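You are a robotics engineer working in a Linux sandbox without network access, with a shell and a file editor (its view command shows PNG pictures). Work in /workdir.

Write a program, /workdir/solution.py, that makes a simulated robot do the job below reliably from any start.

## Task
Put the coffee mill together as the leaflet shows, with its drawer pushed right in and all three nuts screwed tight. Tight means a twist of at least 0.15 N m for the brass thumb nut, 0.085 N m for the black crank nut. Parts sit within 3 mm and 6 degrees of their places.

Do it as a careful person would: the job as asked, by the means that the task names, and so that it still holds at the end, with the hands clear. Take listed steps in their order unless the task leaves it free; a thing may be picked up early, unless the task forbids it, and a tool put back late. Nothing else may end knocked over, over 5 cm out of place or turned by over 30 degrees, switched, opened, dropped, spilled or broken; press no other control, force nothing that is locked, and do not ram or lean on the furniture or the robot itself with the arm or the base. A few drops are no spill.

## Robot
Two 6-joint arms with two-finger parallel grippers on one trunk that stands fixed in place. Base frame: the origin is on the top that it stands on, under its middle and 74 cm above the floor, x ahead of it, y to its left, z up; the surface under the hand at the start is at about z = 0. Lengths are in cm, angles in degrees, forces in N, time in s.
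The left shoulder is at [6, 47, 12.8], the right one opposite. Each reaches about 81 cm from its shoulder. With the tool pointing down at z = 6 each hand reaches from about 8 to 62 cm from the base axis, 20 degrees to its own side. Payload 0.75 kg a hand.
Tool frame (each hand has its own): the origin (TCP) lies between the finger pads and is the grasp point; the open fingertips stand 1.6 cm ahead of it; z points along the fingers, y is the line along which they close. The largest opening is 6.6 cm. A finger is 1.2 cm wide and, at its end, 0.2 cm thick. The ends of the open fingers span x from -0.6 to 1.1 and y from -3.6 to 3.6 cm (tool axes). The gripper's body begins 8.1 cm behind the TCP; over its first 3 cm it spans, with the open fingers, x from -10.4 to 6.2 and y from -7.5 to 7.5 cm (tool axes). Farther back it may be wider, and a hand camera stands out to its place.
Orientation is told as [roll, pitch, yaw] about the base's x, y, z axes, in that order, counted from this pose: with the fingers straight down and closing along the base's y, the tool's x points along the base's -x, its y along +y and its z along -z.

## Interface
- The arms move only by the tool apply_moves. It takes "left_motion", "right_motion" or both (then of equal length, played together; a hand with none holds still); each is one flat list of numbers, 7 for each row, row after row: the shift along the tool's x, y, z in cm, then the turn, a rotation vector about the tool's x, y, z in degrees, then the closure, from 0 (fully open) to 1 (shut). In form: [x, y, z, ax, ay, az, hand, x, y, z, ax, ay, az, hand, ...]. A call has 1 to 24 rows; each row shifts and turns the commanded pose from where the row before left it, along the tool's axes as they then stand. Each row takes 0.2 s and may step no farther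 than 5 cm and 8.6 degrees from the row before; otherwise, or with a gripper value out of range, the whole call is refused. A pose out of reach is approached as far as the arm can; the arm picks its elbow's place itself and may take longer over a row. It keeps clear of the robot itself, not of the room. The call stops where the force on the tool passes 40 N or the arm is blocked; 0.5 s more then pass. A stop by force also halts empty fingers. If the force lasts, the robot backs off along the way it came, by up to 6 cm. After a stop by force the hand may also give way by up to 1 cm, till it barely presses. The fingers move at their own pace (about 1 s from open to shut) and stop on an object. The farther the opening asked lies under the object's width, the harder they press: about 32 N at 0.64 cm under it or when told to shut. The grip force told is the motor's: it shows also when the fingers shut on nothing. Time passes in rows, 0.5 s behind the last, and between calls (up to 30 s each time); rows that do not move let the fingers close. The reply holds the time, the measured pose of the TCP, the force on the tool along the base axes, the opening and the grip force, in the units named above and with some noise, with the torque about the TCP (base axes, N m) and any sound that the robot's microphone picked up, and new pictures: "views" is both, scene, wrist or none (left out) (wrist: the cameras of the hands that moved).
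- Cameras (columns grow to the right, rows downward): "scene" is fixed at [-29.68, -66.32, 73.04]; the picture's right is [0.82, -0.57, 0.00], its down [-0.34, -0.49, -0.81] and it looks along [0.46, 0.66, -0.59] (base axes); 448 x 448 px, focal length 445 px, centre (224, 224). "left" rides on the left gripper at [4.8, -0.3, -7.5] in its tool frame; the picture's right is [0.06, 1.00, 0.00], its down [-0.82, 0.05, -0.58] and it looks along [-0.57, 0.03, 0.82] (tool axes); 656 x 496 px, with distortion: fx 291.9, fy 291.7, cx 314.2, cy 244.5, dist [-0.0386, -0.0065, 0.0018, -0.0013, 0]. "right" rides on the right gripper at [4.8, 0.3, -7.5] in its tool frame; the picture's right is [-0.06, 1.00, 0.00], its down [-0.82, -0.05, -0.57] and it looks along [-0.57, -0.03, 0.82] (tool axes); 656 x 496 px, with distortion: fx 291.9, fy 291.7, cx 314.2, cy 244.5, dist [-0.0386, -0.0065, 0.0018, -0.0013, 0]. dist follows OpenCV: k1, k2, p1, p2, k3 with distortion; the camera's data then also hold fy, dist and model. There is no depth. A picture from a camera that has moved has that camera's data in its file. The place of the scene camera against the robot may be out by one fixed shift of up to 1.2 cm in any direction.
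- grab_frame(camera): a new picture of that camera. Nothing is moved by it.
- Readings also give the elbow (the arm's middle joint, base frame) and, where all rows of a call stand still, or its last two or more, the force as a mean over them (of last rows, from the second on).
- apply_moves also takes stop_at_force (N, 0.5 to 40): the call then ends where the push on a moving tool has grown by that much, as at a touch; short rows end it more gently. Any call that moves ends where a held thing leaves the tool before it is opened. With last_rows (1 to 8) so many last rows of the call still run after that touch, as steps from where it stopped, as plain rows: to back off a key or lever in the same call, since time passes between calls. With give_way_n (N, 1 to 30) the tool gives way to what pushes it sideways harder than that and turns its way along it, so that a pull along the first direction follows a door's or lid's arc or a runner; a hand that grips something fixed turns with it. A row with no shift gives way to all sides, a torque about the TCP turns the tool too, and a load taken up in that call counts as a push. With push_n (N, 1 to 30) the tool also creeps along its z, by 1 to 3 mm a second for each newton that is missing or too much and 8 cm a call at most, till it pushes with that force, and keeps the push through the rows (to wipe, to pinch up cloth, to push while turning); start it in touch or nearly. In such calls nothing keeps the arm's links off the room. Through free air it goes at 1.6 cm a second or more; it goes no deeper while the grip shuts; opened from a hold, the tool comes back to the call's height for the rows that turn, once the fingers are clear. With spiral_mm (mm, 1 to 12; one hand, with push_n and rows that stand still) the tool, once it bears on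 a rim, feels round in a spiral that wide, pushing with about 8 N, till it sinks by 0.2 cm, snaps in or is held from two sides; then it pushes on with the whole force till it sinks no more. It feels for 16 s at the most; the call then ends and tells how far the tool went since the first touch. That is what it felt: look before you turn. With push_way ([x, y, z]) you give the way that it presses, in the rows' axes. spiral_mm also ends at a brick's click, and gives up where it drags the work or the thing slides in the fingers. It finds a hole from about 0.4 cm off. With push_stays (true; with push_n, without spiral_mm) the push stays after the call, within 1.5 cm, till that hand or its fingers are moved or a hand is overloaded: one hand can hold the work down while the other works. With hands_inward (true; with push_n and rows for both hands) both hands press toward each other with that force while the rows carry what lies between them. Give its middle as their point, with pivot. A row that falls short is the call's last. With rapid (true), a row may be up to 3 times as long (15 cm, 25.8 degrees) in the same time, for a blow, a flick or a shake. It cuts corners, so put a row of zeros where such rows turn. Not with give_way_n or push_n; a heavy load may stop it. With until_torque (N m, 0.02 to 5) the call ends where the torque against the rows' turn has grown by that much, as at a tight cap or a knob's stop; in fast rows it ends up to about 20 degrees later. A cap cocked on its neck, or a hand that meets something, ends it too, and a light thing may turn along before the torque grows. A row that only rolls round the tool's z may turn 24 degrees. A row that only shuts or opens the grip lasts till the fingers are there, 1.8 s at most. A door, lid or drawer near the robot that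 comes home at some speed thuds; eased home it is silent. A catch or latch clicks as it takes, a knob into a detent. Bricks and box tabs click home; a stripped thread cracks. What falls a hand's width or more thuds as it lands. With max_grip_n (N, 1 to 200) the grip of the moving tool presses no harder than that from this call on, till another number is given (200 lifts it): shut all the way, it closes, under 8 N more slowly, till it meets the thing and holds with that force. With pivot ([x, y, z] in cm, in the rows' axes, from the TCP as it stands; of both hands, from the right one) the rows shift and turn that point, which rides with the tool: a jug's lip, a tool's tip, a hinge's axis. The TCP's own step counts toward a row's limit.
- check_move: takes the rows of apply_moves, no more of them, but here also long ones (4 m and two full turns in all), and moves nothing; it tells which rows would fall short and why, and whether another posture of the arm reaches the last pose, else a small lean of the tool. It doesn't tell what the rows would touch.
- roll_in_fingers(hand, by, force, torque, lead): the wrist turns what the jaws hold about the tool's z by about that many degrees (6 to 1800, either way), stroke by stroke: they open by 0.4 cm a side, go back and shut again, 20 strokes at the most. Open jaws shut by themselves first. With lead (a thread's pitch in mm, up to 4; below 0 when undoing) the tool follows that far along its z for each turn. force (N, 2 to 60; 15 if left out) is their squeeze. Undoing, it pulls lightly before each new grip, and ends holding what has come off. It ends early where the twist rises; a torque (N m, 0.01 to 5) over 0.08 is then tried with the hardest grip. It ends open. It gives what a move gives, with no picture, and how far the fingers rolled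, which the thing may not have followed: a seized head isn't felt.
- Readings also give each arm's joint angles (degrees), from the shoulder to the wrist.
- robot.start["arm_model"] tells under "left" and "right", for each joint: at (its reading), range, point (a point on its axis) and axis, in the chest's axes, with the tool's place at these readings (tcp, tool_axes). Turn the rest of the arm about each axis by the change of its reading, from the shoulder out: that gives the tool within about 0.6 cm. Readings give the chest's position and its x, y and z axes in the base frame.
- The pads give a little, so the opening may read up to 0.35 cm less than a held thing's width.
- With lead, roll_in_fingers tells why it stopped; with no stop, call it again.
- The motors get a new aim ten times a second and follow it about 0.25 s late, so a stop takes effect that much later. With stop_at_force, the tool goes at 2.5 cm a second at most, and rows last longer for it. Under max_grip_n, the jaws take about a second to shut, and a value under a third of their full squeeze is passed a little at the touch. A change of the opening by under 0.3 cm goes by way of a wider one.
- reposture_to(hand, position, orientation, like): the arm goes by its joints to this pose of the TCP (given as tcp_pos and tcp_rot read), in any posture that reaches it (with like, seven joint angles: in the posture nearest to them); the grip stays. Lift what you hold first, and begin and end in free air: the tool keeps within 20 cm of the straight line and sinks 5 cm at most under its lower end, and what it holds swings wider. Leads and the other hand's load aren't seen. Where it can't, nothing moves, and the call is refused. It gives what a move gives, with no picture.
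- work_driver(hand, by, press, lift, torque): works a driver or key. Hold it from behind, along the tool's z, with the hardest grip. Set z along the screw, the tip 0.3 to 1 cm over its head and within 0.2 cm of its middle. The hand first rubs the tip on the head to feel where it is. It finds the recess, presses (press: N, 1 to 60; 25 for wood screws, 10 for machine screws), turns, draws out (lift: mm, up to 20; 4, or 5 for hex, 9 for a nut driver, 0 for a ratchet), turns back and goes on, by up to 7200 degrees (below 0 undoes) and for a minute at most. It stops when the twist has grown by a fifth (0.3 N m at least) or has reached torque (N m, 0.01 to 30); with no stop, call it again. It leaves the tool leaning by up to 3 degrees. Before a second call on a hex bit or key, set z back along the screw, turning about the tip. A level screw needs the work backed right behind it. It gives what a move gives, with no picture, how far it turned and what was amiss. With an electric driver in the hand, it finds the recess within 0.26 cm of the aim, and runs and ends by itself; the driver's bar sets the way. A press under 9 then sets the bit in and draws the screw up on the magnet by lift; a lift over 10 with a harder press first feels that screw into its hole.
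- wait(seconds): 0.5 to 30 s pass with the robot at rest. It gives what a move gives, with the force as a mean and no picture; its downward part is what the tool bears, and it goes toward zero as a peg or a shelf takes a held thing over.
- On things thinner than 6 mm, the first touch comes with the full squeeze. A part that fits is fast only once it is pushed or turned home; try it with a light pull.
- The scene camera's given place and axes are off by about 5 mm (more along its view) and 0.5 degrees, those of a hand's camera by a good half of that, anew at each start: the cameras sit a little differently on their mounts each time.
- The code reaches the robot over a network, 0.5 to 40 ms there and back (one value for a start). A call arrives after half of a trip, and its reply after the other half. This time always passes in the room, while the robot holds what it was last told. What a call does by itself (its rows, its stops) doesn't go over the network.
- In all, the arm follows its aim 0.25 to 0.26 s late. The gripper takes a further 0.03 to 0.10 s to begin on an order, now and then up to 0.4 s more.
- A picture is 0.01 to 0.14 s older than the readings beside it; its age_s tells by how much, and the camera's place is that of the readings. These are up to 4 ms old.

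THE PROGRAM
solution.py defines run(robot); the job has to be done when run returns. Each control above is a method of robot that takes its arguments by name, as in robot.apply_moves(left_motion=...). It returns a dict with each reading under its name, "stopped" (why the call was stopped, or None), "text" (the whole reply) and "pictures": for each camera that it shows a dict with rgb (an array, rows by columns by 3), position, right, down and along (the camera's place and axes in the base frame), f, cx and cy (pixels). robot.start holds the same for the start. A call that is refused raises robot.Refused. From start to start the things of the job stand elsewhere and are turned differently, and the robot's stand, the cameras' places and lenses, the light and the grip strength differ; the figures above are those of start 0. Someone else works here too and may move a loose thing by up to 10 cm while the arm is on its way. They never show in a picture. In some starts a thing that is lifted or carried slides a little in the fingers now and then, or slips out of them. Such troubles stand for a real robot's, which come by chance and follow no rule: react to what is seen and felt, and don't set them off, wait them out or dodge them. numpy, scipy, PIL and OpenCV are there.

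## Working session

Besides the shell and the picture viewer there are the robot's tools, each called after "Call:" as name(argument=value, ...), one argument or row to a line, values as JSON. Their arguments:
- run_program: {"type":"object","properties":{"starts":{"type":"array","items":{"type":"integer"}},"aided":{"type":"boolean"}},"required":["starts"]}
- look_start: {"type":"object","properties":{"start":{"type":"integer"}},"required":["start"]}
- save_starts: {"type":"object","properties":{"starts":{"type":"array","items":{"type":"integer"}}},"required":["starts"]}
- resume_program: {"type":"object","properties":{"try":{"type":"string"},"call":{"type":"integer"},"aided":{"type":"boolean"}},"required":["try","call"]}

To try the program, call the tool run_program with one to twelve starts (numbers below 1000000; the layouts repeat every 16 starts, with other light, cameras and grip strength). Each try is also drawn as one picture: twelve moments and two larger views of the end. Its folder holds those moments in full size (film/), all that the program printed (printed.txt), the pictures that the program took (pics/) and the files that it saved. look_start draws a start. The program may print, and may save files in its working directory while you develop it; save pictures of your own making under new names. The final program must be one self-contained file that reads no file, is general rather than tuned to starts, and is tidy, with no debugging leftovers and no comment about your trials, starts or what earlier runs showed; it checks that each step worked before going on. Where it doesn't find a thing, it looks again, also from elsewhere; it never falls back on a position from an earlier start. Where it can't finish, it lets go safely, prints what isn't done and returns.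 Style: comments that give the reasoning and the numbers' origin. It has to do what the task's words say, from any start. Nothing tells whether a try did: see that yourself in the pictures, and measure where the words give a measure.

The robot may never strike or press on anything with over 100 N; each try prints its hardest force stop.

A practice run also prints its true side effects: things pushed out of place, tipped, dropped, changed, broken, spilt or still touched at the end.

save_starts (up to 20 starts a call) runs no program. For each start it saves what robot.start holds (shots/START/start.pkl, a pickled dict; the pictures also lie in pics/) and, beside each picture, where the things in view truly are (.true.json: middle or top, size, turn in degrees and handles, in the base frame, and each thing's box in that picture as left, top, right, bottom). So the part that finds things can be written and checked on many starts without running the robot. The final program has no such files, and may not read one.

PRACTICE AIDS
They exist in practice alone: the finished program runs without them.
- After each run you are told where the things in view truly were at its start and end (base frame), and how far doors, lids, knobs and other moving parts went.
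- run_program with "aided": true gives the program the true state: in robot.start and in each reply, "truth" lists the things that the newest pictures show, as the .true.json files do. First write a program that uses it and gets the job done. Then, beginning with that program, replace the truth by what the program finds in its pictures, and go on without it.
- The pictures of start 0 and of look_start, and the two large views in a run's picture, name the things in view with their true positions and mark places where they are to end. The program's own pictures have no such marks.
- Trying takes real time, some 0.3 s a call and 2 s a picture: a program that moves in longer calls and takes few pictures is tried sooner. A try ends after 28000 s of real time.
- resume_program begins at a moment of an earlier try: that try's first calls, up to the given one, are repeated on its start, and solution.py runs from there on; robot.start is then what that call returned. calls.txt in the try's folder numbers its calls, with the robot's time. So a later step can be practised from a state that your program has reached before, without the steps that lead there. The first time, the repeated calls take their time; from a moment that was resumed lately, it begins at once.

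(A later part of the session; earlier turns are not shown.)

```bash
cd /workdir && cat src/c_arm.py
```

```text
# ------------------------------------------------------------------------------------------ the arms

OPEN = 6.6  # the largest opening
FINGERTIP = 1.58  # ahead of the TCP


class FingerEdges:
    """The edges of the open fingers that the hand's own camera sees, as measured in its pictures."""

    def __init__(self, width):
        lines = np.array([[(0.8, 0, 1.576), (-0.02, 0, 1.576), (0, -1, 0)],  # from, to, outward
                          [(0.882, 0.21, 1.5), (1.767, 2.224, -3), (1, 0, 0)],
                          [(-0.196, 0.018, 1.394), (-2.341, 0.618, -4.5), (-1, -1, 0)],
                          [(0.93, 0.76, -4.31), (0.779, 0.637, -3.416), (-1, 0, 0)]])
        lines[:, :2, 1] += width / 2
        start, end, self.outward = np.repeat(np.concatenate([lines, lines * [1, -1, 1]]), 24, axis=0).swapaxes(0, 1)
        self.points = start + (end - start) * np.tile((np.arange(24) + 0.5) / 24, 8)[:, None]
        self.tangents = unit(end - start)

    def outline(self, pose, others=()):
        return np.arange(len(self.points)), np.ones(len(self.points), bool)


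def finger_solids(width):
    """Both fingers, slightly too thick, for what they hide from the camera."""
    blade = capped(rect(-3.16, 2.46, 0.74, 3.36, -6.5), rect(-0.19, 0.96, -0.06, 0.24, 1.64))
    bulge = np.array([(1.85, -3.7), (2.3, -4), (2.75, -4.6), (2.85, -5.3), (2.6, -6), (3.2, -7.2), (0, -7.2), (0, -3.7)])
    root = capped(*(np.insert(bulge, 1, y, axis=1) for y in (0.55, 2.6)))
    one = [loft + [0, width / 2, 0] for loft in (blade, root)]
    return Shape(*one, *((loft * [1, -1, 1])[:, ::-1] for loft in one), pitch=9)


def hand_boxes(width):
    """Boxes (low corner, high corner) round the hand in tool axes, measured in the other hand's pictures."""
    y = width / 2
    finger = np.array([[(-0.45, y, 0.8), (1.05, y + 0.55, 1.6)], [(-0.75, y, 0), (1.2, y + 0.9, 0.8)],
                       [(-1.6, y + 0.15, -2.3), (1.65, y + 1.8, 0)], [(-2.9, y + 0.4, -8.1), (2.9, y + 2.7, -2.3)]])
    body = np.array([[(-2.4, -7.5, -10.5), (2.4, 7.5, -8.1)],  # the rail
                     [(-3.5, -3, -11), (6.2, 3, -8.1)],  # the links that drive the fingers
                     [(3.3, -2.1, -8.1), (6.2, 2.1, -6.9)],  # the camera
                     [(-10.6, -2.4, -14.5), (-3, 2.4, -9.6)],  # the housing that stands out
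                     [(-3.3, -3.3, -23.5), (3.3, 3.3, -10.5)]])  # the wrist
    return np.concatenate([finger, np.sort(finger * [1, -1, 1], axis=1), body])


def box_distance(boxes, points):
    """The least distance from the boxes to the points; below 0 where a point is inside."""
    if not len(points):
        return 99.0
    beyond = np.abs(points[:, None] - boxes.mean(1)) - (boxes[:, 1] - boxes[:, 0]) / 2
    return float((norm(np.maximum(beyond, 0), axis=-1) + np.minimum(beyond.max(-1), 0)).min())


def lowest(boxes, pose):
    """The height of the boxes' lowest corner."""
    return (boxes * pose[2, :3]).min(1).sum(1).min() + pose[2, 3]


def distance_to(cloud, boxes, pose, enough):
    """The least distance from boxes to a cloud (a k-d tree), but no more than enough."""
    middles, radii = apply(pose, boxes.mean(1)), norm(boxes[:, 1] - boxes[:, 0], axis=1) / 2
    back = inv(pose)
    for k in np.flatnonzero(cloud.query(middles, distance_upper_bound=radii.max() + enough)[0] < radii + enough):
        near = cloud.data[cloud.query_ball_point(middles[k], radii[k] + max(enough, 0))]
        enough = min(enough, box_distance(boxes[k:k + 1], apply(back, near)))
    return enough


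class Trouble(Exception):
    """A step did not work; it may be worth another try."""


class Arm:
    """One arm.  Its methods take and give true poses: its readings, corrected by `errors`."""

    JOINTS = [0, 1, 3, 4, 5, 6]  # of the seven readings, the third is no joint

    def __init__(self, robot, name):
        self.robot, self.name, start = robot, name, robot.start
        model, chest = start["arm_model"][name], np.array(start["chest position"])
        self.zero, self.limits, self.hinges, axes = (np.array(model[key], float)[self.JOINTS]
                                                     for key in ("at", "range", "point", "axis"))
        self.hinges, self.axes = self.hinges + chest, unit(axes)
        self.spins = np.zeros((6, 4, 4))  # each joint's turn is the exponential of this matrix times its angle
        self.spins[:, :3, :3] = np.cross(np.eye(3), self.axes[:, None])
        self.spins[:, :3, 3] = np.cross(self.hinges, self.axes)
        left, _, right = np.linalg.svd(np.transpose(model["tool_axes"]))
        self.zero_tool = frame(model["tcp"] + chest, left @ right)
        self.side = np.sign(self.hinges[0, 1])
        self.errors = np.zeros(9)  # what to add to the six joint readings, and a shift of the whole arm
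        self.lead = np.zeros(6)  # how far each joint's aim lies ahead of the joint
        self.closure = 0.0
        self.held = self.grasp = None  # the part in the hand, and its pose in tool axes
        self.read(start)

        # The camera sits some millimetres off its told place.  The open fingers show by how much.
        view = View(start["pictures"][name])
        self.told_mount = inv(self.reading) @ view.told

        def mount(x):
            return frame(x[:3]) @ self.told_mount @ frame(turn=x[3:])

        edges = FingerEdges(self.width)
        fit = best_fit(lambda: [Outline(view, edges, lambda x: inv(mount(x)), step=dark_inside)],
                       0.4 * np.vstack([np.zeros(6), np.eye(6)[:2], -np.eye(6)[:2]]), [0.3] * 3 + [0.2] * 3,
                       (14, 8, 5, 3, 2, 1, 0.7), enough=0.85)
        self.mount, self.mount_score = mount(fit.x), fit.score

    # Kinematics

    def chain(self, joints):
        """The tool's pose as it would be read at these joint angles, its Jacobian, and the joints' places."""
        angles = np.radians(joints - self.zero)[:, None, None]
        turns = np.eye(4) + np.sin(angles) * self.spins + (1 - np.cos(angles)) * self.spins @ self.spins
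        links = np.array(list(itertools.accumulate(turns, np.matmul)))
        places = (links[:, :3, :3] @ self.hinges[..., None])[..., 0] + links[:, :3, 3]
        axes = (links[:, :3, :3] @ self.axes[..., None])[..., 0]
        pose = links[-1] @ self.zero_tool
        return pose, np.vstack([np.radians(np.cross(axes, pose[:3, 3] - places)).T, axes.T]), places

    def unchain(self, pose, joints):
        """Joint angles for a pose as it would be read, by Newton's method; None if it is out of reach."""
        joints = np.array(joints, float)
        for _ in range(14):
            here, slopes, _ = self.chain(joints)
            left = gap(pose, here)
            if np.abs(left).max() < 2e-3:
                return joints
            step = np.linalg.solve(slopes.T @ slopes + 1e-6 * np.eye(6), slopes.T @ left)
            joints += step * min(1, 45 / np.abs(step).max())
        return None

    def refined(self, pose, joints):
        """Joint angles from the reading of the tool's pose, which is finer than their own."""
        finer = self.unchain(pose, joints)
        return joints if finer is None else finer

    def tool_at(self, joints, errors=None):
        errors = self.errors if errors is None else errors
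        return frame(errors[6:]) @ self.chain(joints + errors[:6])[0]

    def joints_for(self, pose, near=None):
        """Joint readings for a true pose; None where the arm can't or shouldn't go.

        A new plan (near: None) leaves 3 degrees more to spare, for the corrections that will follow.
        """
        spare = 3 if near is None else 0
        if near is None:  # elbow up, facing the pose, and rolled about right
            near = np.array([bearing(self.hinges[0], pose[:2, 3]) * self.axes[0, 2], 10, 80, 0, 90, 0])
            here, slopes, _ = self.chain(near)
            near[5] = np.clip(gap(pose, here)[3:] @ slopes[3:, 5], -145, 145)
        joints = self.unchain(frame(-self.errors[6:]) @ pose, near + self.errors[:6])
        if joints is None:
            return None
        joints -= self.errors[:6]
        joints[5] = near[5] + wrap(joints[5] - near[5]) if abs(near[5]) < 150 else wrap(joints[5])
        # Furniture stands close by: leaning back, the right arm meets it at 25 degrees, the left at 32.
        # An elbow (straight at 11 degrees) or a wrist within 10 degrees of straight is near a singularity.
        low = np.maximum(self.limits[:, 0] + 2, [-180, -27 - 3 * self.side, 21, -100, 10 if near[4] > 0 else -180, -180])
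        high = np.minimum(self.limits[:, 1] - 2, [180, 180, 180, 100, 180 if near[4] > 0 else -10, 180])
        fits = (joints > np.minimum(low + spare, near - 0.3)) & (joints < np.maximum(high - spare, near + 0.3))
        return joints if fits.all() else None

    @property
    def tool(self):
        return self.tool_at(self.joints)

    @property
    def wound(self):
        """The last joint's angle, counted about the tool's z: the way that tightens a nut."""
        return self.joints[5] * np.sign(self.axes[5] @ self.zero_tool[:3, 2])

    def read(self, reply):
        roll, pitch, yaw = map(rot, np.diag(reply[self.name + "_tcp_rot"]))
        self.reading = frame(reply[self.name + "_tcp_pos"], yaw @ pitch @ roll @ FINGERS_DOWN)
        self.joints = self.refined(self.reading, np.array(reply[self.name + "_joint angles"])[self.JOINTS])
        self.width, self.squeeze = reply[self.name + "_width"], reply[self.name + "_finger_force"]
        self.force = np.array(reply[self.name + "_wrist_force"])
        self.torque = np.array(reply[self.name + "_ft_torque"])

    def look(self):
        view = View(self.robot.grab_frame(camera=self.name)["pictures"][self.name])
        view.arm, view.joints = self, self.refined(view.told @ inv(self.told_mount), self.joints)
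        view.pose = self.tool_at(view.joints) @ self.mount
        view.fingers = [(finger_solids(self.width), inv(self.mount))]
        return view

    def load_in_view(self):
        """The (shape, pose) of what the hand holds, if anything, in its camera's axes."""
        return [(self.held.shape, inv(self.mount) @ self.grasp)] if self.held else []

    # Motion

    def slack(self):
        """How far a joint's aim must lead before friction lets it move; the shoulder's grows with reach."""
        reach = norm(self.reading[:2, 3] - self.hinges[0, :2])
        return np.array([0.12, 0.2 + 0.012 * reach, 0.45, 0.12, 0.27, 0.13])

    def rows(self, path):
        """The steps (shift and turn) from each of a list of joint angles to the next."""
        poses = [self.chain(joints)[0] for joints in path]
        return [gap(inv(a) @ b, np.eye(4)) for a, b in zip(poses, poses[1:])]

    def motion(self, rows):
        return {self.name + "_motion": [float(value) for row in rows for value in (*row, self.closure)]}

    def allows(self, path):
        """Asks the robot whether it would follow a path; near its own body it would swerve."""
        path = np.array([self.joints, *path])
        along = np.r_[0, np.cumsum(np.abs(np.diff(path, axis=0)).max(1) + 1e-6)]
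        even = np.column_stack([np.interp(np.linspace(0, along[-1], 25), along, joint) for joint in path.T])
        return "short" not in self.robot.check_move(**self.motion(self.rows(even)))["text"]

    def play(self, rows, **options):
        """Plays rows with the present closure.  Returns why they stopped, or None."""
        for first in range(0, len(rows), 24):
            self.reply = self.robot.apply_moves(**self.motion(rows[first:first + 24]), **options)
            self.read(self.reply)
            if self.reply["stopped"] or "out of reach" in self.reply["text"]:
                self.lead = np.zeros(6)  # a stop sets the aim to where the arm is
                if "robot's body" in self.reply["text"]:
                    self.back_off()
                return self.reply["stopped"] or f"the {self.name} arm falls short of its way"
        return None

    def outward(self, place):
        """The level direction away from the mast or the arm's foot, whichever is nearer to a place."""
        return unit(min(place * [1, 1, 0], (place - self.hinges[0]) * [1, 1, 0], key=norm))

    def back_off(self):
        """Right at its own body, the robot takes no way but straight out."""
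        row = np.r_[self.reading[:3, :3].T @ (1.2 * self.outward(self.reading[:3, 3]) + 0.4 * UP), 0, 0, 0]
        self.read(self.robot.apply_moves(**self.motion([row, np.zeros(6)])))

    def follow(self, path, pace=1.0, wiggle=0.0):
        """Goes through a list of joint angles, with each joint's aim leading by what friction takes.

        The last joint may wiggle to and fro meanwhile, by so many degrees, once in eight rows.
        """
        before, slack = self.joints, self.slack()
        aims, last = [before + self.lead], before
        for joints in path:
            # Rows of 3 cm and 7 degrees at a pace of 1.  Joints that are there already get no lead.
            sizes = np.abs(self.rows(np.linspace(last, joints, 5))).reshape(4, 2, 3)
            count = int(np.ceil(4 * (norm(sizes, axis=2) / [3, 7]).max() / pace))
            way = np.clip((joints - last) / 0.06, -1, 1)
            aims += list(np.linspace(last, joints, max(count, 1) + 1)[1:] + slack * way)
            last = joints
        aims = np.array(aims)
        aims[:, 5] += wiggle * np.sin(np.linspace(0, 2 * np.pi * (len(aims) // 8), len(aims)))
        stopped = self.play(self.rows([*aims, aims[-1]]))  # the last row lets the arm come to rest
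        if not stopped:
            # A joint that has moved trails by just the slack, one that hasn't by no more than that.
            # Each call's aim scatters by some 0.1 degrees, so a short move is not believed in full.
            self.lead, moved = aims[-1] - self.joints, self.joints - before
            slack, sure = self.slack(), np.clip(np.abs(moved) / 0.1 - 0.5, 0, 1)
            trail = sure * slack * np.where(way == 0, np.sign(moved), np.sign(way))
            trail += (1 - sure) * np.clip(self.lead, -slack, slack)
            self.lead += (trail - self.lead) * min(1, 0.6 + np.abs(moved).max() / 10)
        return stopped

    def line(self, start, end, joints):
        """Joint angles along a straight line, from joints (at start) on; None if it leaves the reach."""
        size, path = gap(end, start), [joints]
        for share in np.linspace(0, 1, 2 + int(max(norm(size[:3]) / 2.9, norm(size[3:]) / 6.9)))[1:]:
            path.append(self.joints_for(between(start, end, share), path[-1]))
            if path[-1] is None:
                return None
        return path[1:]

    def slide(self, goal, **options):
        """Goes straight to a pose.  Returns why it stopped, or None."""
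        path = self.line(self.tool, goal, self.joints)
        if path is None:
            raise Trouble(f"the {self.name} arm can't go straight to {goal[:3, 3].round(1)}")
        return self.follow(path, **options)

    def glide(self, goal, until, step=0.3, back=UP):
        """Nears goal along a line, till a distance is left, in steps that each correct the last.

        Joints that keep moving one way trail steadily, so this ends within about 0.5 mm of the line;
        correcting on the spot makes them reverse, and is out by up to 3 mm.  False if it is held up.
        """
        missed, left = [], (self.tool - goal)[:3, 3] @ back
        while left > until + 0.1:
            before, stride = left, (left - until) / np.ceil((left - until) / step)
            if self.slide(frame(back * (left - stride)) @ goal, pace=0.5):
                return False
            left = (self.tool - goal)[:3, 3] @ back
            missed = missed + [stride - before + left] if before - left < 0.4 * stride else []
            if len(missed) > 1 and left < until + 0.25:  # as good as there, and perhaps in touch
                break
            if len(missed) > 1 and sum(missed) > 0.55:  # friction alone can swallow up to 0.5 cm
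                return False
        return True

    def press(self, force, distance=0.0, turn=0.0, **options):
        """Creeps down, for about a distance at most, till it pushes with a force; it may turn its load meanwhile."""
        tool, joints = self.tool, self.joints
        down = inv(self.reading)[:3, :3] @ -UP
        rows = [np.zeros(6)] * int(np.clip(4 + distance / 0.2, 4, 24))  # it creeps about 0.2 cm in a row
        if turn:
            axis, path = frame((tool @ self.grasp)[:3, 3]), [joints]
            for angle in np.linspace(0, turn, 23)[1:]:
                step = self.joints_for(axis @ flat(0, 0, angle) @ inv(axis) @ tool, path[-1])
                path.append(path[-1] if step is None else step)
            rows = self.rows(path) + rows[:2]
        self.play(rows, push_n=force, push_way=down.tolist(), **options)
        self.lead = np.zeros(6) if self.reply["stopped"] else self.slack() * np.clip((self.joints - joints) / 0.3, -1, 1)

    def roll(self, angle, advance=0.0, **options):
        """Turns the last joint alone, after a small advance along the fingers.  Returns why it stopped, or None."""
        count = max(1, int(np.ceil(abs(angle) / 22)))
        rows = [np.array([0, 0, advance, 0, 0, 0])] * bool(advance) + [np.array([0, 0, 0, 0, 0, angle / count])] * count
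        return self.play(rows + [np.zeros(6)], **options)

    def grip(self, width, force=200):
        """Opens or shuts the fingers toward a width.  A force of 200 sets no limit."""
        self.closure = float(np.clip(1 - width / OPEN, 0, 1))
        return self.play([np.zeros(6)], max_grip_n=force)

    # Keeping clear

    def clearance(self, pose, cloud, width=None, enough=3.0):
        """The hand's least distance to a cloud and, but for the fingertips, to the table."""
        boxes = hand_boxes(self.width if width is None else width)
        return distance_to(cloud, boxes, pose, min(enough, lowest(boxes[boxes[:, 0, 2] < 0], pose)))

    def room(self, path, cloud):
        """The least distance that hand, load and forearm keep along a path, up to 2 cm."""
        least = 2.0
        for start, end in zip(path, path[1:]):
            for joints in np.linspace(start, end, 1 + int(np.ceil(np.abs(end - start).max() / 3))):
                pose, _, places = self.chain(joints + self.errors[:6])
                pose = frame(self.errors[6:]) @ pose
                forearm = cloud.query(np.linspace(places[2], places[4], 6), distance_upper_bound=6)[0].min()
                least = self.clearance(pose, cloud, enough=min(least, pose[2, 3] - 1.6, forearm - 4))  # 8 cm wide
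                if self.held:
                    load, where = self.held.shape.bounds[None], pose @ self.grasp
                    least = distance_to(cloud, load, where, min(least, lowest(load, where)))
                if least < 0.4:
                    return least
        return least

    def rest_pose(self):
        """Well to the arm's own side, clear of the other arm's work."""
        return hand_pose((31.5, 41 * self.side, 21), -14 * self.side)

    def rise(self, pose, joints):
        """Joint angles straight above a pose, every 3 cm, as far as the arm reaches."""
        steps = [joints]
        while len(steps) < 8 and steps[-1] is not None:
            steps.append(self.joints_for(raised(pose, 3 * len(steps)), steps[-1]))
        return [step for step in steps if step is not None]

    def route(self, goal, cloud, near=None):
        """A clear path to goal: straight up, across in the joints' own arcs, straight down; or None."""
        joints = self.joints_for(goal, near)
        if joints is None:
            return None
        ups, downs = self.rise(self.tool, self.joints), self.rise(goal, joints)
        rooms = [[self.room([step, step], cloud) for step in steps] for steps in (ups, downs)]
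        vias = [[]] + [[self.joints_for(hand_pose((23, 27 * self.side, z), -50 * self.side))] for z in (18, 27)]
        # Low ways are short and gentle on what may fall: each 3 cm of height must gain 0.5 cm of room.
        choices = itertools.product(range(len(ups)), range(len(downs)), range(3))
        best, merit, refusals = None, -np.inf, 0
        for cost, up, down, via in sorted((max(up, down) / 4 + (up + down) / 8 + via, up, down, via)
                                          for up, down, via in choices):
            needed = max(0.4, merit + cost)
            if min(rooms[0][up], rooms[1][down]) > needed and refusals < 4:
                room = self.room([ups[up], *vias[via], downs[down]], cloud)
                path = ups[1:up + 1] + vias[via] + downs[down::-1]
                if room > needed and self.allows(path):
                    best, merit = path, room - cost
                elif room > needed:
                    refusals += 1
        return best

    def travel(self, goal, cloud, path=None, near=None):
        path = path or self.route(goal, cloud, near)
        if path is None:
            raise Trouble(f"the {self.name} arm has no clear way to {goal[:3, 3].round(1)}")
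        stopped = self.follow(path)
        if stopped:
            raise Trouble(stopped)

    def viewpoint(self, target, distance, yaw, lean=0.0, above=22):
        """The tool pose that shows a target at a distance, so many degrees above the picture's middle."""
        pose = hand_pose((0, 0, 0), yaw, lean)
        spot = distance * np.array([0, -np.sin(np.radians(above)), np.cos(np.radians(above))])
        return frame(np.asarray(target) - apply(pose @ self.mount, spot)) @ pose
```

```bash
cd /workdir && cat src/d_parts.py src/e_find.py
```

```text
# ----------------------------------------------------------------------------------------- the parts
# Sizes were measured in close pictures.  Each part's origin is the middle of its underside.

TOP = 10.0  # the case's top face; its front faces its own -x
STUDS = ((-5.6, 5.6), (5.6, -5.6))
FRONT, FLOOR = -6.42, 1.0  # the case's front face and the floor of the drawer's opening

CASE = Shape(
    capped(square(7.5, 0.4, 0), square(7.5, 0.4, 0.93), square(-FRONT, 0, FLOOR),
           square(-FRONT, 0, 8.7), square(7.1, 0.4, 8.7), square(7.1, 0.4, TOP),
           *turned([(2.5, TOP), (2.5, 8.6), (1.7, 8.6), (1.7, 7.4), (0.45, 7.4), (0.45, 6.4)])),
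    box(FRONT - 0.002, -6, -2.9, 2.9, FLOOR, 5.5),  # only the rim of the opening
    box(FRONT - 0.03, -6, -3.12, 3.12, 6.65, 8),  # the name plate
    *(capped(*turned([(0.24, TOP), (0.24, 11.7)], stud, 12)) for stud in STUDS), pitch=0.2)

DRAWER = Shape(  # origin: behind the front plate
    capped(rect(0, 10.5, -2.8, 2.8, 0), rect(0, 10.5, -2.8, 2.8, 4.25),
           rect(0.4, 10.1, -2.4, 2.4, 4.25), rect(0.4, 10.1, -2.4, 2.4, 0.4)),
    box(-0.5, 0, -3.3, 3.3, 0, 4.7),
    along_x(capped(*turned([(0.45, 0.5), (0.45, 1.3), (0.9, 1.55), (0.9, 2.35), (0.75, 2.5)], (2.35, 0), 24))), pitch=0.15)

SPINDLE = Shape(
    capped(*turned([(0.4, 0), (0.4, 1.1), (1.54, 1.1), (1.33, 2.3), (0.83, 3.7), (0.52, 3.7), (0.52, 8.9)]),
           hexagon(0.91, 8.9), hexagon(0.91, 10.7), *turned([(0.3, 10.9), (0.3, 11.75), (0.2, 11.85)])))
BLOCK = Shape(capped(square(3.2, 0.5, 0), square(3.2, 0.5, 1.8)), pitch=0.15)

BURR = Shape(ring(*turned([(1.88, 0), (2.27, 0), (2.4, 0.13), (2.4, 2.05), (2.25, 2.2), (1.88, 2.2)])))

EAR_RIM = np.where((loop(1, 0, n=24)[:, :1] < -0.01) & [True, False, False], 3, loop(1.09, 0, (7.92, 0), 24))
EAR = [ring(loop(0.38, 0, (7.92, 0), 24), EAR_RIM, EAR_RIM + [0, 0, 0.42], loop(0.38, 0.42, (7.92, 0), 24)),
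       box(-0.58, 0.58, 1.05, 3.9, 3.5, 3.998)]
HOPPER = Shape(  # the ears lie along x, the bridge along y
    ring(*turned([(2.48, 0), (3.35, 0), (3.35, 0.48), (2.88, 0.48), (3.2, 1.3), (3.7, 2.2), (4.02, 3.1), (4.2, 4),
                  (3.89, 4), (3.4, 2.2), (2.48, 0.4)])),
    ring(*turned([(0.86, 2.8), (1.3, 2.8), (1.3, 4), (0.86, 4)])),
    *EAR, *(loft * [-1, -1, 1] for loft in EAR), pitch=0.12)

THUMB_NUT = Shape(capped(*turned([(0.8, 0), (0.8, 1.3), (1.03, 1.5), (1.03, 2.4), (0.89, 2.65)])))
BUSH = Shape(ring(*turned([(0.56, 0), (0.75, 0), (0.75, 0.8), (1.1, 0.8), (1.1, 1.89), (0.99, 2), (0.56, 2)])))
COVER = Shape(ring(*turned([(1.14, 0), (4.3, 0), (4.3, 0.23), (1.7, 0.32), (1.7, 1.11), (1.61, 1.2), (1.14, 1.2)], n=48)))
COLLAR = Shape(ring(hexagon(0.98, 0), notched(1.94, 0.24, 0), notched(1.94, 0.24, 0.9), hexagon(0.98, 0.9)))
CRANK = Shape(  # the knob lies toward +x
    ring(hexagon(0.98, 0), loop(1.1, 0), loop(1.1, 0.93), hexagon(0.98, 0.93)),
    box(0.9, 6.8, -0.43, 0.43, 0, 0.45), box(-3.7, -0.9, -0.43, 0.43, 0, 0.45),
    capped(*turned([(1.27, 0), (1.27, 1.1), (1.05, 1.3)], (-3.8, 0))),
    capped(*turned([(0.52, 0.45), (0.6, 1), (0.94, 1.9), (0.96, 2.4), (0.65, 3.08)], (6.24, 0), 24)))
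CRANK_NUT = Shape(capped(*turned([(1.06, 0), (1.09, 1.27), (0.91, 1.65), (0.6, 1.9), (0.1, 2)])))

# The leaflet stands on an easel, facing its own -x; the robot's mast stands at the base's origin.
LEAFLET = Shape(capped(rect(0, 19.3, -21, 21, 0), rect(13, 14, -21, 21, 26.5)), pitch=0.5)
ROUND_LEAFLET = Shape(capped(rect(-0.8, 20, -21.8, 21.8, 0), rect(12.5, 14.5, -21.8, 21.8, 27)), pitch=9)  # with a margin
MAST = Shape(capped(*(loop(1, z) * [deep, wide, 1] + [x, 0, 0] for z, deep, wide, x in (  # as check_move shows it
    (0, 4.8, 5.2, 0), (4.35, 4.8, 5.2, 0), (4.65, 3, 3.2, 0), (10.5, 3, 3.4, -0.95), (14, 2.1, 2.1, -1.9),
    (50, 1.8, 1.8, -13)))), pitch=9)
ARM_FOOT = Shape(capped(*turned([(10.6, 0), (10.6, 1.2), (6, 1.2), (6, 8), (5, 8), (5, 16)], n=18)), pitch=9)
KEEP_OUT = Shape(capped(*turned([(9.6, 0), (9.6, 15)])), pitch=9)  # what the robot keeps clear round each foot
MAST_CLOUD = cKDTree(MAST.cloud)
WALL = Shape(box(51.5, 51.6, -25, 55, 0, 45), pitch=9)  # the table, 60 cm deep, stands against it


# How a part is held: its width there, the place of the fingertips in the part's axes, the hand's yaws
# against it, how far toward the camera the part lies on the pads (0.35: their middle; 0: the roll axis),
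# and the shifts of that place along the part's x that will do for merely setting it aside.
Grip = namedtuple("Grip", "width point yaws ahead shifts", defaults=(range(-180, 180, 15), 0.35, (0,)))


class Thing:
    """Something on the table.  It is sought by its colour, in a map of the table at the height `level`.

    period is the least turn after which it looks the same; 0 for round things.
    tilts are those in which a slender part can come to rest after a fall: on its side, and on its head.
    """

    def __init__(self, name, shape, colour=None, level=0.0, period=0, grip=None, tilts=()):
        self.name, self.colour = name, colour
        self.rests = [(shape, level, period, grip, np.eye(4))]
        for tilt in tilts:  # the pads' middle goes where it does on the upright part, but 1 cm or more from its foot
            axes = frame(turn=(0, tilt, 0)) @ frame((0, 0, -max(grip.point[2] + 0.5, 1)))
            axes = raised(axes, -apply(axes, shape.corners)[:, 2].min())
            low_grip = Grip(grip.width, (0, 0, 0.2), (0, 180) if tilt < 180 else grip.yaws)
            self.rests.append((Shape(*(apply(axes, loft) for loft in shape.lofts)), 1, 360 * (tilt < 180), low_grip, axes))
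        self.lie(0)
        self.pose = None  # on the table; None while unknown, held or mounted
        self.last_seen, self.astray = np.array([15.0, 0.0]), False

    def lie(self, toppled):
        """From now on, describes the thing as it rests when it has toppled by so many quarter turns."""
        self.toppled = toppled
        self.shape, self.level, self.period, self.grip, self.axes = self.rests[toppled]

    def righted(self, grasp):
        """A toppled thing's pose in tool axes, restated for the next more upright rest, with the hand above it."""
        back = inv(self.rests[self.toppled - 1][-1])
        return min((grasp @ self.axes @ flat(0, 0, spin) @ back for spin in range(0, 360, 3)), key=lambda pose: pose[2, 2])

    def turns_with(self, hold):
        """Whether a hold leaves the hand above a toppled thing, within 60 degrees, once that is righted."""
        return self.righted(inv(hold))[2, 2] < -0.5

    def lose(self, near):
        """The thing is not where it should be.  It is somewhere near a pose, and may have toppled."""
        self.last_seen, self.pose, self.astray = near[:2, 3], None, True

    def hold(self, yaw, lean=0):
        """The tool's pose in the part's axes.

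        The hand leans about the middle of the pads' contact, 0.5 cm behind the fingertips: at a pad's
        edge a round part squirts out.  Leaning dips a corner of the tips, which must clear the table.
        """
        x, y, z = self.grip.point
        z = max(z, min(z, 0.5) + 0.45 * abs(np.sin(np.radians(lean))))
        return hand_pose((x, y, z + 0.5), yaw, lean) @ frame((-0.35 if lean else -self.grip.ahead, 0, 0.5 - FINGERTIP))

    def aim(self, hold, tool):
        """The tool's pose for a hold, as near to its present heading as the thing's pattern allows."""
        step = {0: 1, 60: 30}.get(self.period, self.period)
        return self.pose @ flat(0, 0, step * np.round(yaw_of(inv(self.pose) @ tool @ inv(hold)) / step)) @ hold

    def alike(self, pose):
        """The poses in which it looks the same as in this one."""
        return [pose @ flat(0, 0, yaw) for yaw in range(0, 360, self.period or 15)]


# ------------------------------------------------------------------------------------ finding things

CELL = 0.25  # the maps of the table have this grid
MAP_X, MAP_Y = np.float32(np.meshgrid(np.arange(-10, 52, CELL), np.arange(-58, 52, CELL)))
# Where a part can lie: between the table's edge, whose corners are cut, and the wall, and off the arms' feet.
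FREE = ((MAP_X > np.maximum(-6, np.minimum(0.75 * np.abs(MAP_Y) - 31, 6))) & (MAP_X < 50) & (np.abs(MAP_Y) < 48)
        & (np.hypot(MAP_X - 6, np.abs(MAP_Y) - 47) > 11.3))


def seen_on_map(view, images, level, hidden):
    """A picture's layers, laid on the map at a height; NaN where it does not show the place."""
    back = inv(view.pose).astype(np.float32)
    x, y, z = (MAP_X * row[0] + MAP_Y * row[1] + (level * row[2] + row[3]) for row in back[:3])
    ahead = x * x + y * y < 1.8 * z * np.abs(z)
    maps = np.full((len(images), *MAP_X.shape), np.nan, np.float32)
    if ahead.any():
        pixels = view.pixels(np.stack([x, y, z], -1))
        shown = ahead & view.within(pixels) & (view.sample(pixels, hidden.astype(np.float32)) < 0.01)
        maps[:, shown] = [view.sample(pixels, image.astype(np.float32))[shown] for image in images]
    return maps


def footprint(shape, yaw):
    """The shape from above as a filter for maps: it weighs its own area against a rim of 0.75 cm."""
    corners = apply(flat(0, 0, yaw), shape.corners)[:, :2] / CELL
    half = int(np.abs(corners).max()) + 5
    area = np.zeros((2 * half + 1,) * 2, np.uint8)
    for triangle in np.round((corners + half)[shape.triangles] * 8).astype(np.int32):
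        cv2.fillConvexPoly(area, triangle, 1, shift=3)
    rim = cv2.dilate(area, cv2.getStructuringElement(cv2.MORPH_ELLIPSE, (7, 7))) - area
    return (area / area.sum() - rim / rim.sum()).astype(np.float32)


def likely_places(evidence, shape, yaws, count):
    """The best (score, pose) matches of a shape's footprint with a map of values from 0 to 1."""
    evidence = np.nan_to_num(evidence, nan=0.35).astype(np.float32)
    scores = np.array([cv2.filter2D(evidence, -1, footprint(shape, yaw)) for yaw in yaws])
    best, places = scores.max(0), []
    for _ in range(count):
        at = np.unravel_index(best.argmax(), best.shape)
        places.append((best[at], flat(MAP_X[at], MAP_Y[at], yaws[scores[:, at[0], at[1]].argmax()])))
        best[np.hypot(MAP_X - MAP_X[at], MAP_Y - MAP_Y[at]) < max(1.8, 0.25 * np.ptp(shape.bounds[:, 0]))] = -1
    return places


def ramp(value, low, high):
    return np.clip((value - low) / (high - low), 0, 1)


def finger_mask(view):
    return cv2.dilate(view.cover(*view.fingers[0]), np.ones((5, 5), np.uint8))


def about_top(x):
    """A small move of the case, about the middle of its top."""
    return frame((0, 0, TOP)) @ twist(x) @ frame((0, 0, -TOP))


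def sight_case(view, guess, sigma, blurs, others=(), starts=(np.zeros(6),)):
    """Fits the case in all six freedoms.  The fit's pose is where this picture's camera has it."""
    base = inv(view.pose) @ guess
    fit = best_fit(lambda: [Outline(view, CASE, lambda x: base @ about_top(x), others, wood_inside)],
                   starts, sigma, blurs, enough=0.85)
    fit.view, fit.seen, fit.pose = view, base @ about_top(fit.x), guess @ about_top(fit.x)
    return fit


def discover_case(view):
    """Finds the case, but for quarter turns, in a picture from above, by its red wood; None if it isn't there."""
    redness = ramp(np.log((view.smooth[..., 0] + 8) / (view.smooth[..., 1] + 8)), 0.1, 0.3)
    top = Shape(box(-7.1, 7.1, -7.1, 7.1, 0, 1), pitch=9)
    places = likely_places(seen_on_map(view, [redness], TOP, finger_mask(view))[0], top, range(-45, 45, 5), 2)
    fit = max((sight_case(view, place, [1, 1, 1, 4, 4, 4], (10, 6, 4, 2, 1, 0.8)) for _, place in places),
              key=lambda fit: fit.score)
    return fit if fit.score > 0.6 and fit.count > 120 else None


def face_case(sightings):
    """Turns the sightings so that the studs stand where they show, with the front toward the robot."""
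    def quarters(fit):
        first = 90 * np.round((yaw_of(sightings[0].pose) - yaw_of(fit.pose)) / 90)
        return [flat(0, 0, first + extra) for extra in (0, -90 * np.sign(yaw_of(sightings[0].pose)))]

    def stud_hits(fit, quarter):
        studs = Outline(fit.view, CASE, lambda x: fit.seen @ quarter, keep=lambda points: points[:, 2] > TOP + 0.1)
        studs.search(None, 3)
        return (studs.strengths * (np.abs(studs.offsets) < 1.2)).max(1).sum()

    choice = np.argmax(np.sum([[stud_hits(fit, quarter) for quarter in quarters(fit)] for fit in sightings], axis=0))
    return [sight_case(fit.view, fit.pose @ quarters(fit)[choice], [1, 1, 1, 4, 4, 4], (2, 1, 0.8)) for fit in sightings]


def calibrate(sightings):
    """Sets the arms' errors so that all sightings agree on one case standing on the table; returns that.

    The wrist's readings are up to several degrees off, those of the big joints under one.
    """
    arms = list(dict.fromkeys(fit.view.arm for fit in sightings))
    sigma = np.r_[np.tile([1, 0.7, 0.7, 3, 3, 3, 0.1, 0.1, 0.15], len(arms)), 99, 99, 999]
    floor = np.diag(np.square([0.06, 0.06, 0.04, 0.15, 0.15, 0.15]))  # what joint offsets can't explain
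    whiten = [np.linalg.cholesky(inv(fit.cov + floor)).T for fit in sightings]
    top = frame((0, 0, TOP))

    def misfit(x):
        rows = []
        for fit, weights in zip(sightings, whiten):
            arm = fit.view.arm
            seen = arm.tool_at(fit.view.joints, x[9 * arms.index(arm):][:9]) @ arm.mount @ fit.seen
            rows.append(weights @ gap(inv(flat(*x[-3:]) @ top) @ seen @ top, np.eye(4)))
        return np.r_[np.ravel(rows), x / sigma]

    first = sightings[0].pose
    x = np.r_[np.zeros(9 * len(arms)), first[:2, 3], yaw_of(first)]
    for _ in range(4):
        now = misfit(x)
        slopes = np.column_stack([(misfit(x + nudge) - now) / 1e-3 for nudge in 1e-3 * np.eye(len(x))])
        x -= np.linalg.lstsq(slopes, now, rcond=None)[0]
    for k, arm in enumerate(arms):
        arm.errors = x[9 * k:9 * k + 9]
    return flat(*x[-3:]), np.sqrt(np.square(misfit(x)[:6 * len(sightings)]).reshape(-1, 6).mean(1))


def colour_maps(view, hidden):
    """How well each pixel suits each kind of thing, from 0 to 1, judged against the table's colour.

    The limits lie between what the table (shadows included) and the parts show in many lights.
    """
    logs = np.log(view.smooth + 8)
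    layers = logs[..., 0] - logs[..., 1], logs[..., 2] - logs[..., 1], logs[..., 1]
    work = (MAP_X > -3) & (MAP_X < 30) & (np.abs(MAP_Y) < 36)
    on_table = seen_on_map(view, layers, 0, hidden)[:, work]
    on_table = on_table[:, ~np.isnan(on_table[0])]
    table = np.median(on_table, axis=1) if on_table.size else np.median(layers, axis=(1, 2))
    red, blue, light = (layer - usual for layer, usual in zip(layers, table))
    # Sun and shade can differ more than the table and a black part, so brightness goes by the table nearby.
    bare = np.float32(((np.hypot(red, blue) < 0.08) & (light > -0.7) | (view.smooth[..., 1] > 240)) & (hidden == 0))
    light = light - cv2.blur(bare * light, (61, 61)) / (cv2.blur(bare, (61, 61)) + 0.03)
    maps = {"any": np.maximum(ramp(np.hypot(red, blue), 0.06, 0.16), ramp(-light, 0.8, 1.2)),
            "green": ramp(-red, 0.08, 0.2),
            "brass": ramp(-blue, 0.15, 0.4),
            "beech": ramp(red, 0.08, 0.18) * ramp(-blue, -0.12, -0.02) * ramp(blue, -0.55, -0.4),
            "black": ramp(-light, 0.25, 0.7) * ramp(blue, -0.08, 0.02) * ramp(red, -0.14, -0.06),
            "steel": ramp(blue, 0.04, 0.14),
            "white": ramp(blue, 0.04, 0.14) * ramp(light, -0.8, -0.3)}
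    return {kind: image.astype(np.float16) for kind, image in maps.items()}


def in_camera(view, known):
    """(shape, pose) pairs in a camera's axes, less those that can't be in its picture."""
    placed = [(shape, inv(view.pose) @ pose) for shape, pose in known]
    return [(shape, pose) for shape, pose in placed if view.within(view.pixels(apply(pose, shape.cloud[::7]))).any()]


def locate(shape, guess, views, known, blurs=(8, 5, 3, 2, 1, 0.8), shake=0.15):
    """Fits a shape that rests on the table.  Each camera may be turned a little (shake, degrees)."""
    def placed(x):
        return frame(x[:3]) @ guess @ flat(0, 0, x[3])

    def outline(k, view):
        return Outline(view, shape, lambda x: frame(turn=(*x[4 + 2 * k:6 + 2 * k], 0)) @ inv(view.pose) @ placed(x),
                       in_camera(view, known))

    fit = Fit([outline(k, view) for k, view in enumerate(views)], np.zeros(4 + 2 * len(views)),
              [1, 1, 0.1, 10] + [shake] * 2 * len(views), blurs)
    fit.pose = placed(fit.x)
    return fit


class Search:
    """Seeks things on the table in a set of pictures.  known: (shape, pose) of what is accounted for."""

    def __init__(self, views, known):
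        self.views, self.known = views, []
        self.hidden = [finger_mask(view) for view in views]
        for shape, pose in known:
            self.account_for(shape, pose)
        self.colours = [colour_maps(view, hidden) for view, hidden in zip(views, self.hidden)]

    def account_for(self, shape, pose):
        self.known.append((shape, pose))
        for view, hidden in zip(self.views, self.hidden):
            hidden |= cv2.dilate(view.cover(shape, inv(view.pose) @ pose), np.ones((3, 3), np.uint8))

    def evidence(self, thing):
        """A place counts if no picture shows bare table there, and if it shows the right colour."""
        maps = np.ma.masked_invalid([seen_on_map(view, (colours["any"], colours[thing.colour]), thing.level, hidden)
                                     for view, colours, hidden in zip(self.views, self.colours, self.hidden)])
        return np.where(FREE, ((maps[:, 0].min(0) + maps[:, 1].mean(0)) / 2).filled(np.nan), np.nan)

    def shown(self, shape, pose):
        """(view, share of the shape in sight, its colours) for the three pictures that show it best."""
        found = []
        for view, colours, hidden in zip(self.views, self.colours, self.hidden):
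            points = apply(inv(view.pose) @ pose, shape.cloud)
            pixels = view.pixels(points)
            column, row = np.round(pixels[view.within(pixels) & (points[:, 2] > 1)]).astype(int).T
            free = hidden[row, column] == 0
            share = free.sum() / len(points)
            if share > 0.4:
                found.append((share ** 2 / norm(points.mean(0)), view,
                              {kind: image[row[free], column[free]].mean(dtype=float) for kind, image in colours.items()}))
        return [entry[1:] for entry in sorted(found, key=lambda entry: -entry[0])[:3]]

    def judge(self, thing, guess):
        """Fits the thing near a guess.  The fit's worth joins its edges and its colour.

        Shine and shade leave a part 0.4 to 0.9 of its colour.  The right thing is worth over 0.5, others under 0.4.
        """
        shown = self.shown(thing.shape, guess)
        if not shown:
            return None
        near = [(shape, pose) for shape, pose in self.known if norm((pose - guess)[:3, 3]) < 25]
        fit = locate(thing.shape, guess, [view for view, _ in shown], near, shake=0.3)
        colour = np.mean([colours[thing.colour] for _, colours in self.shown(thing.shape, fit.pose) or shown])
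        fit.worth, fit.toppled = fit.score * np.sqrt(min(colour / 0.55, 1)), thing.toppled
        return fit

    def fits(self, thing):
        """Fits of the thing at the likeliest places, till one is good."""
        yaws = np.arange(0, thing.period, 7.5) if thing.period else [0]
        # A footprint hardly tells one end from the other, nor which way a small part on its side points.
        middle, step = flat(*thing.shape.cloud.mean(0)[:2]), 30 if thing.toppled else 180
        turns = [middle @ flat(0, 0, turn) @ inv(middle) for turn in range(0, thing.period or 1, step)]
        fits = []
        for match, place in likely_places(self.evidence(thing), thing.shape, yaws, 8):
            if match < 0.06 or any(fit.worth > 0.68 for fit in fits):
                break
            fits += filter(None, [self.judge(thing, place @ turn) for turn in turns])
        if fits:
            best = max(fits, key=lambda fit: fit.worth)
            fits += filter(None, [self.judge(thing, best.pose @ turn) for turn in turns[1:]])
        return fits

    def find(self, thing, *rivals):
        """The best fit, or None.  What has gone astray is tried in each of its rests, and left in the best."""
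        fits = list(rivals)
        for toppled in range(len(thing.rests) if thing.astray else 1):
            thing.lie(toppled)
            fits += self.fits(thing)
        best = max((fit for fit in fits if fit.worth > 0.45 and fit.count > 40), key=lambda fit: fit.worth, default=None)
        thing.lie(best.toppled if best else 0)
        return best
```

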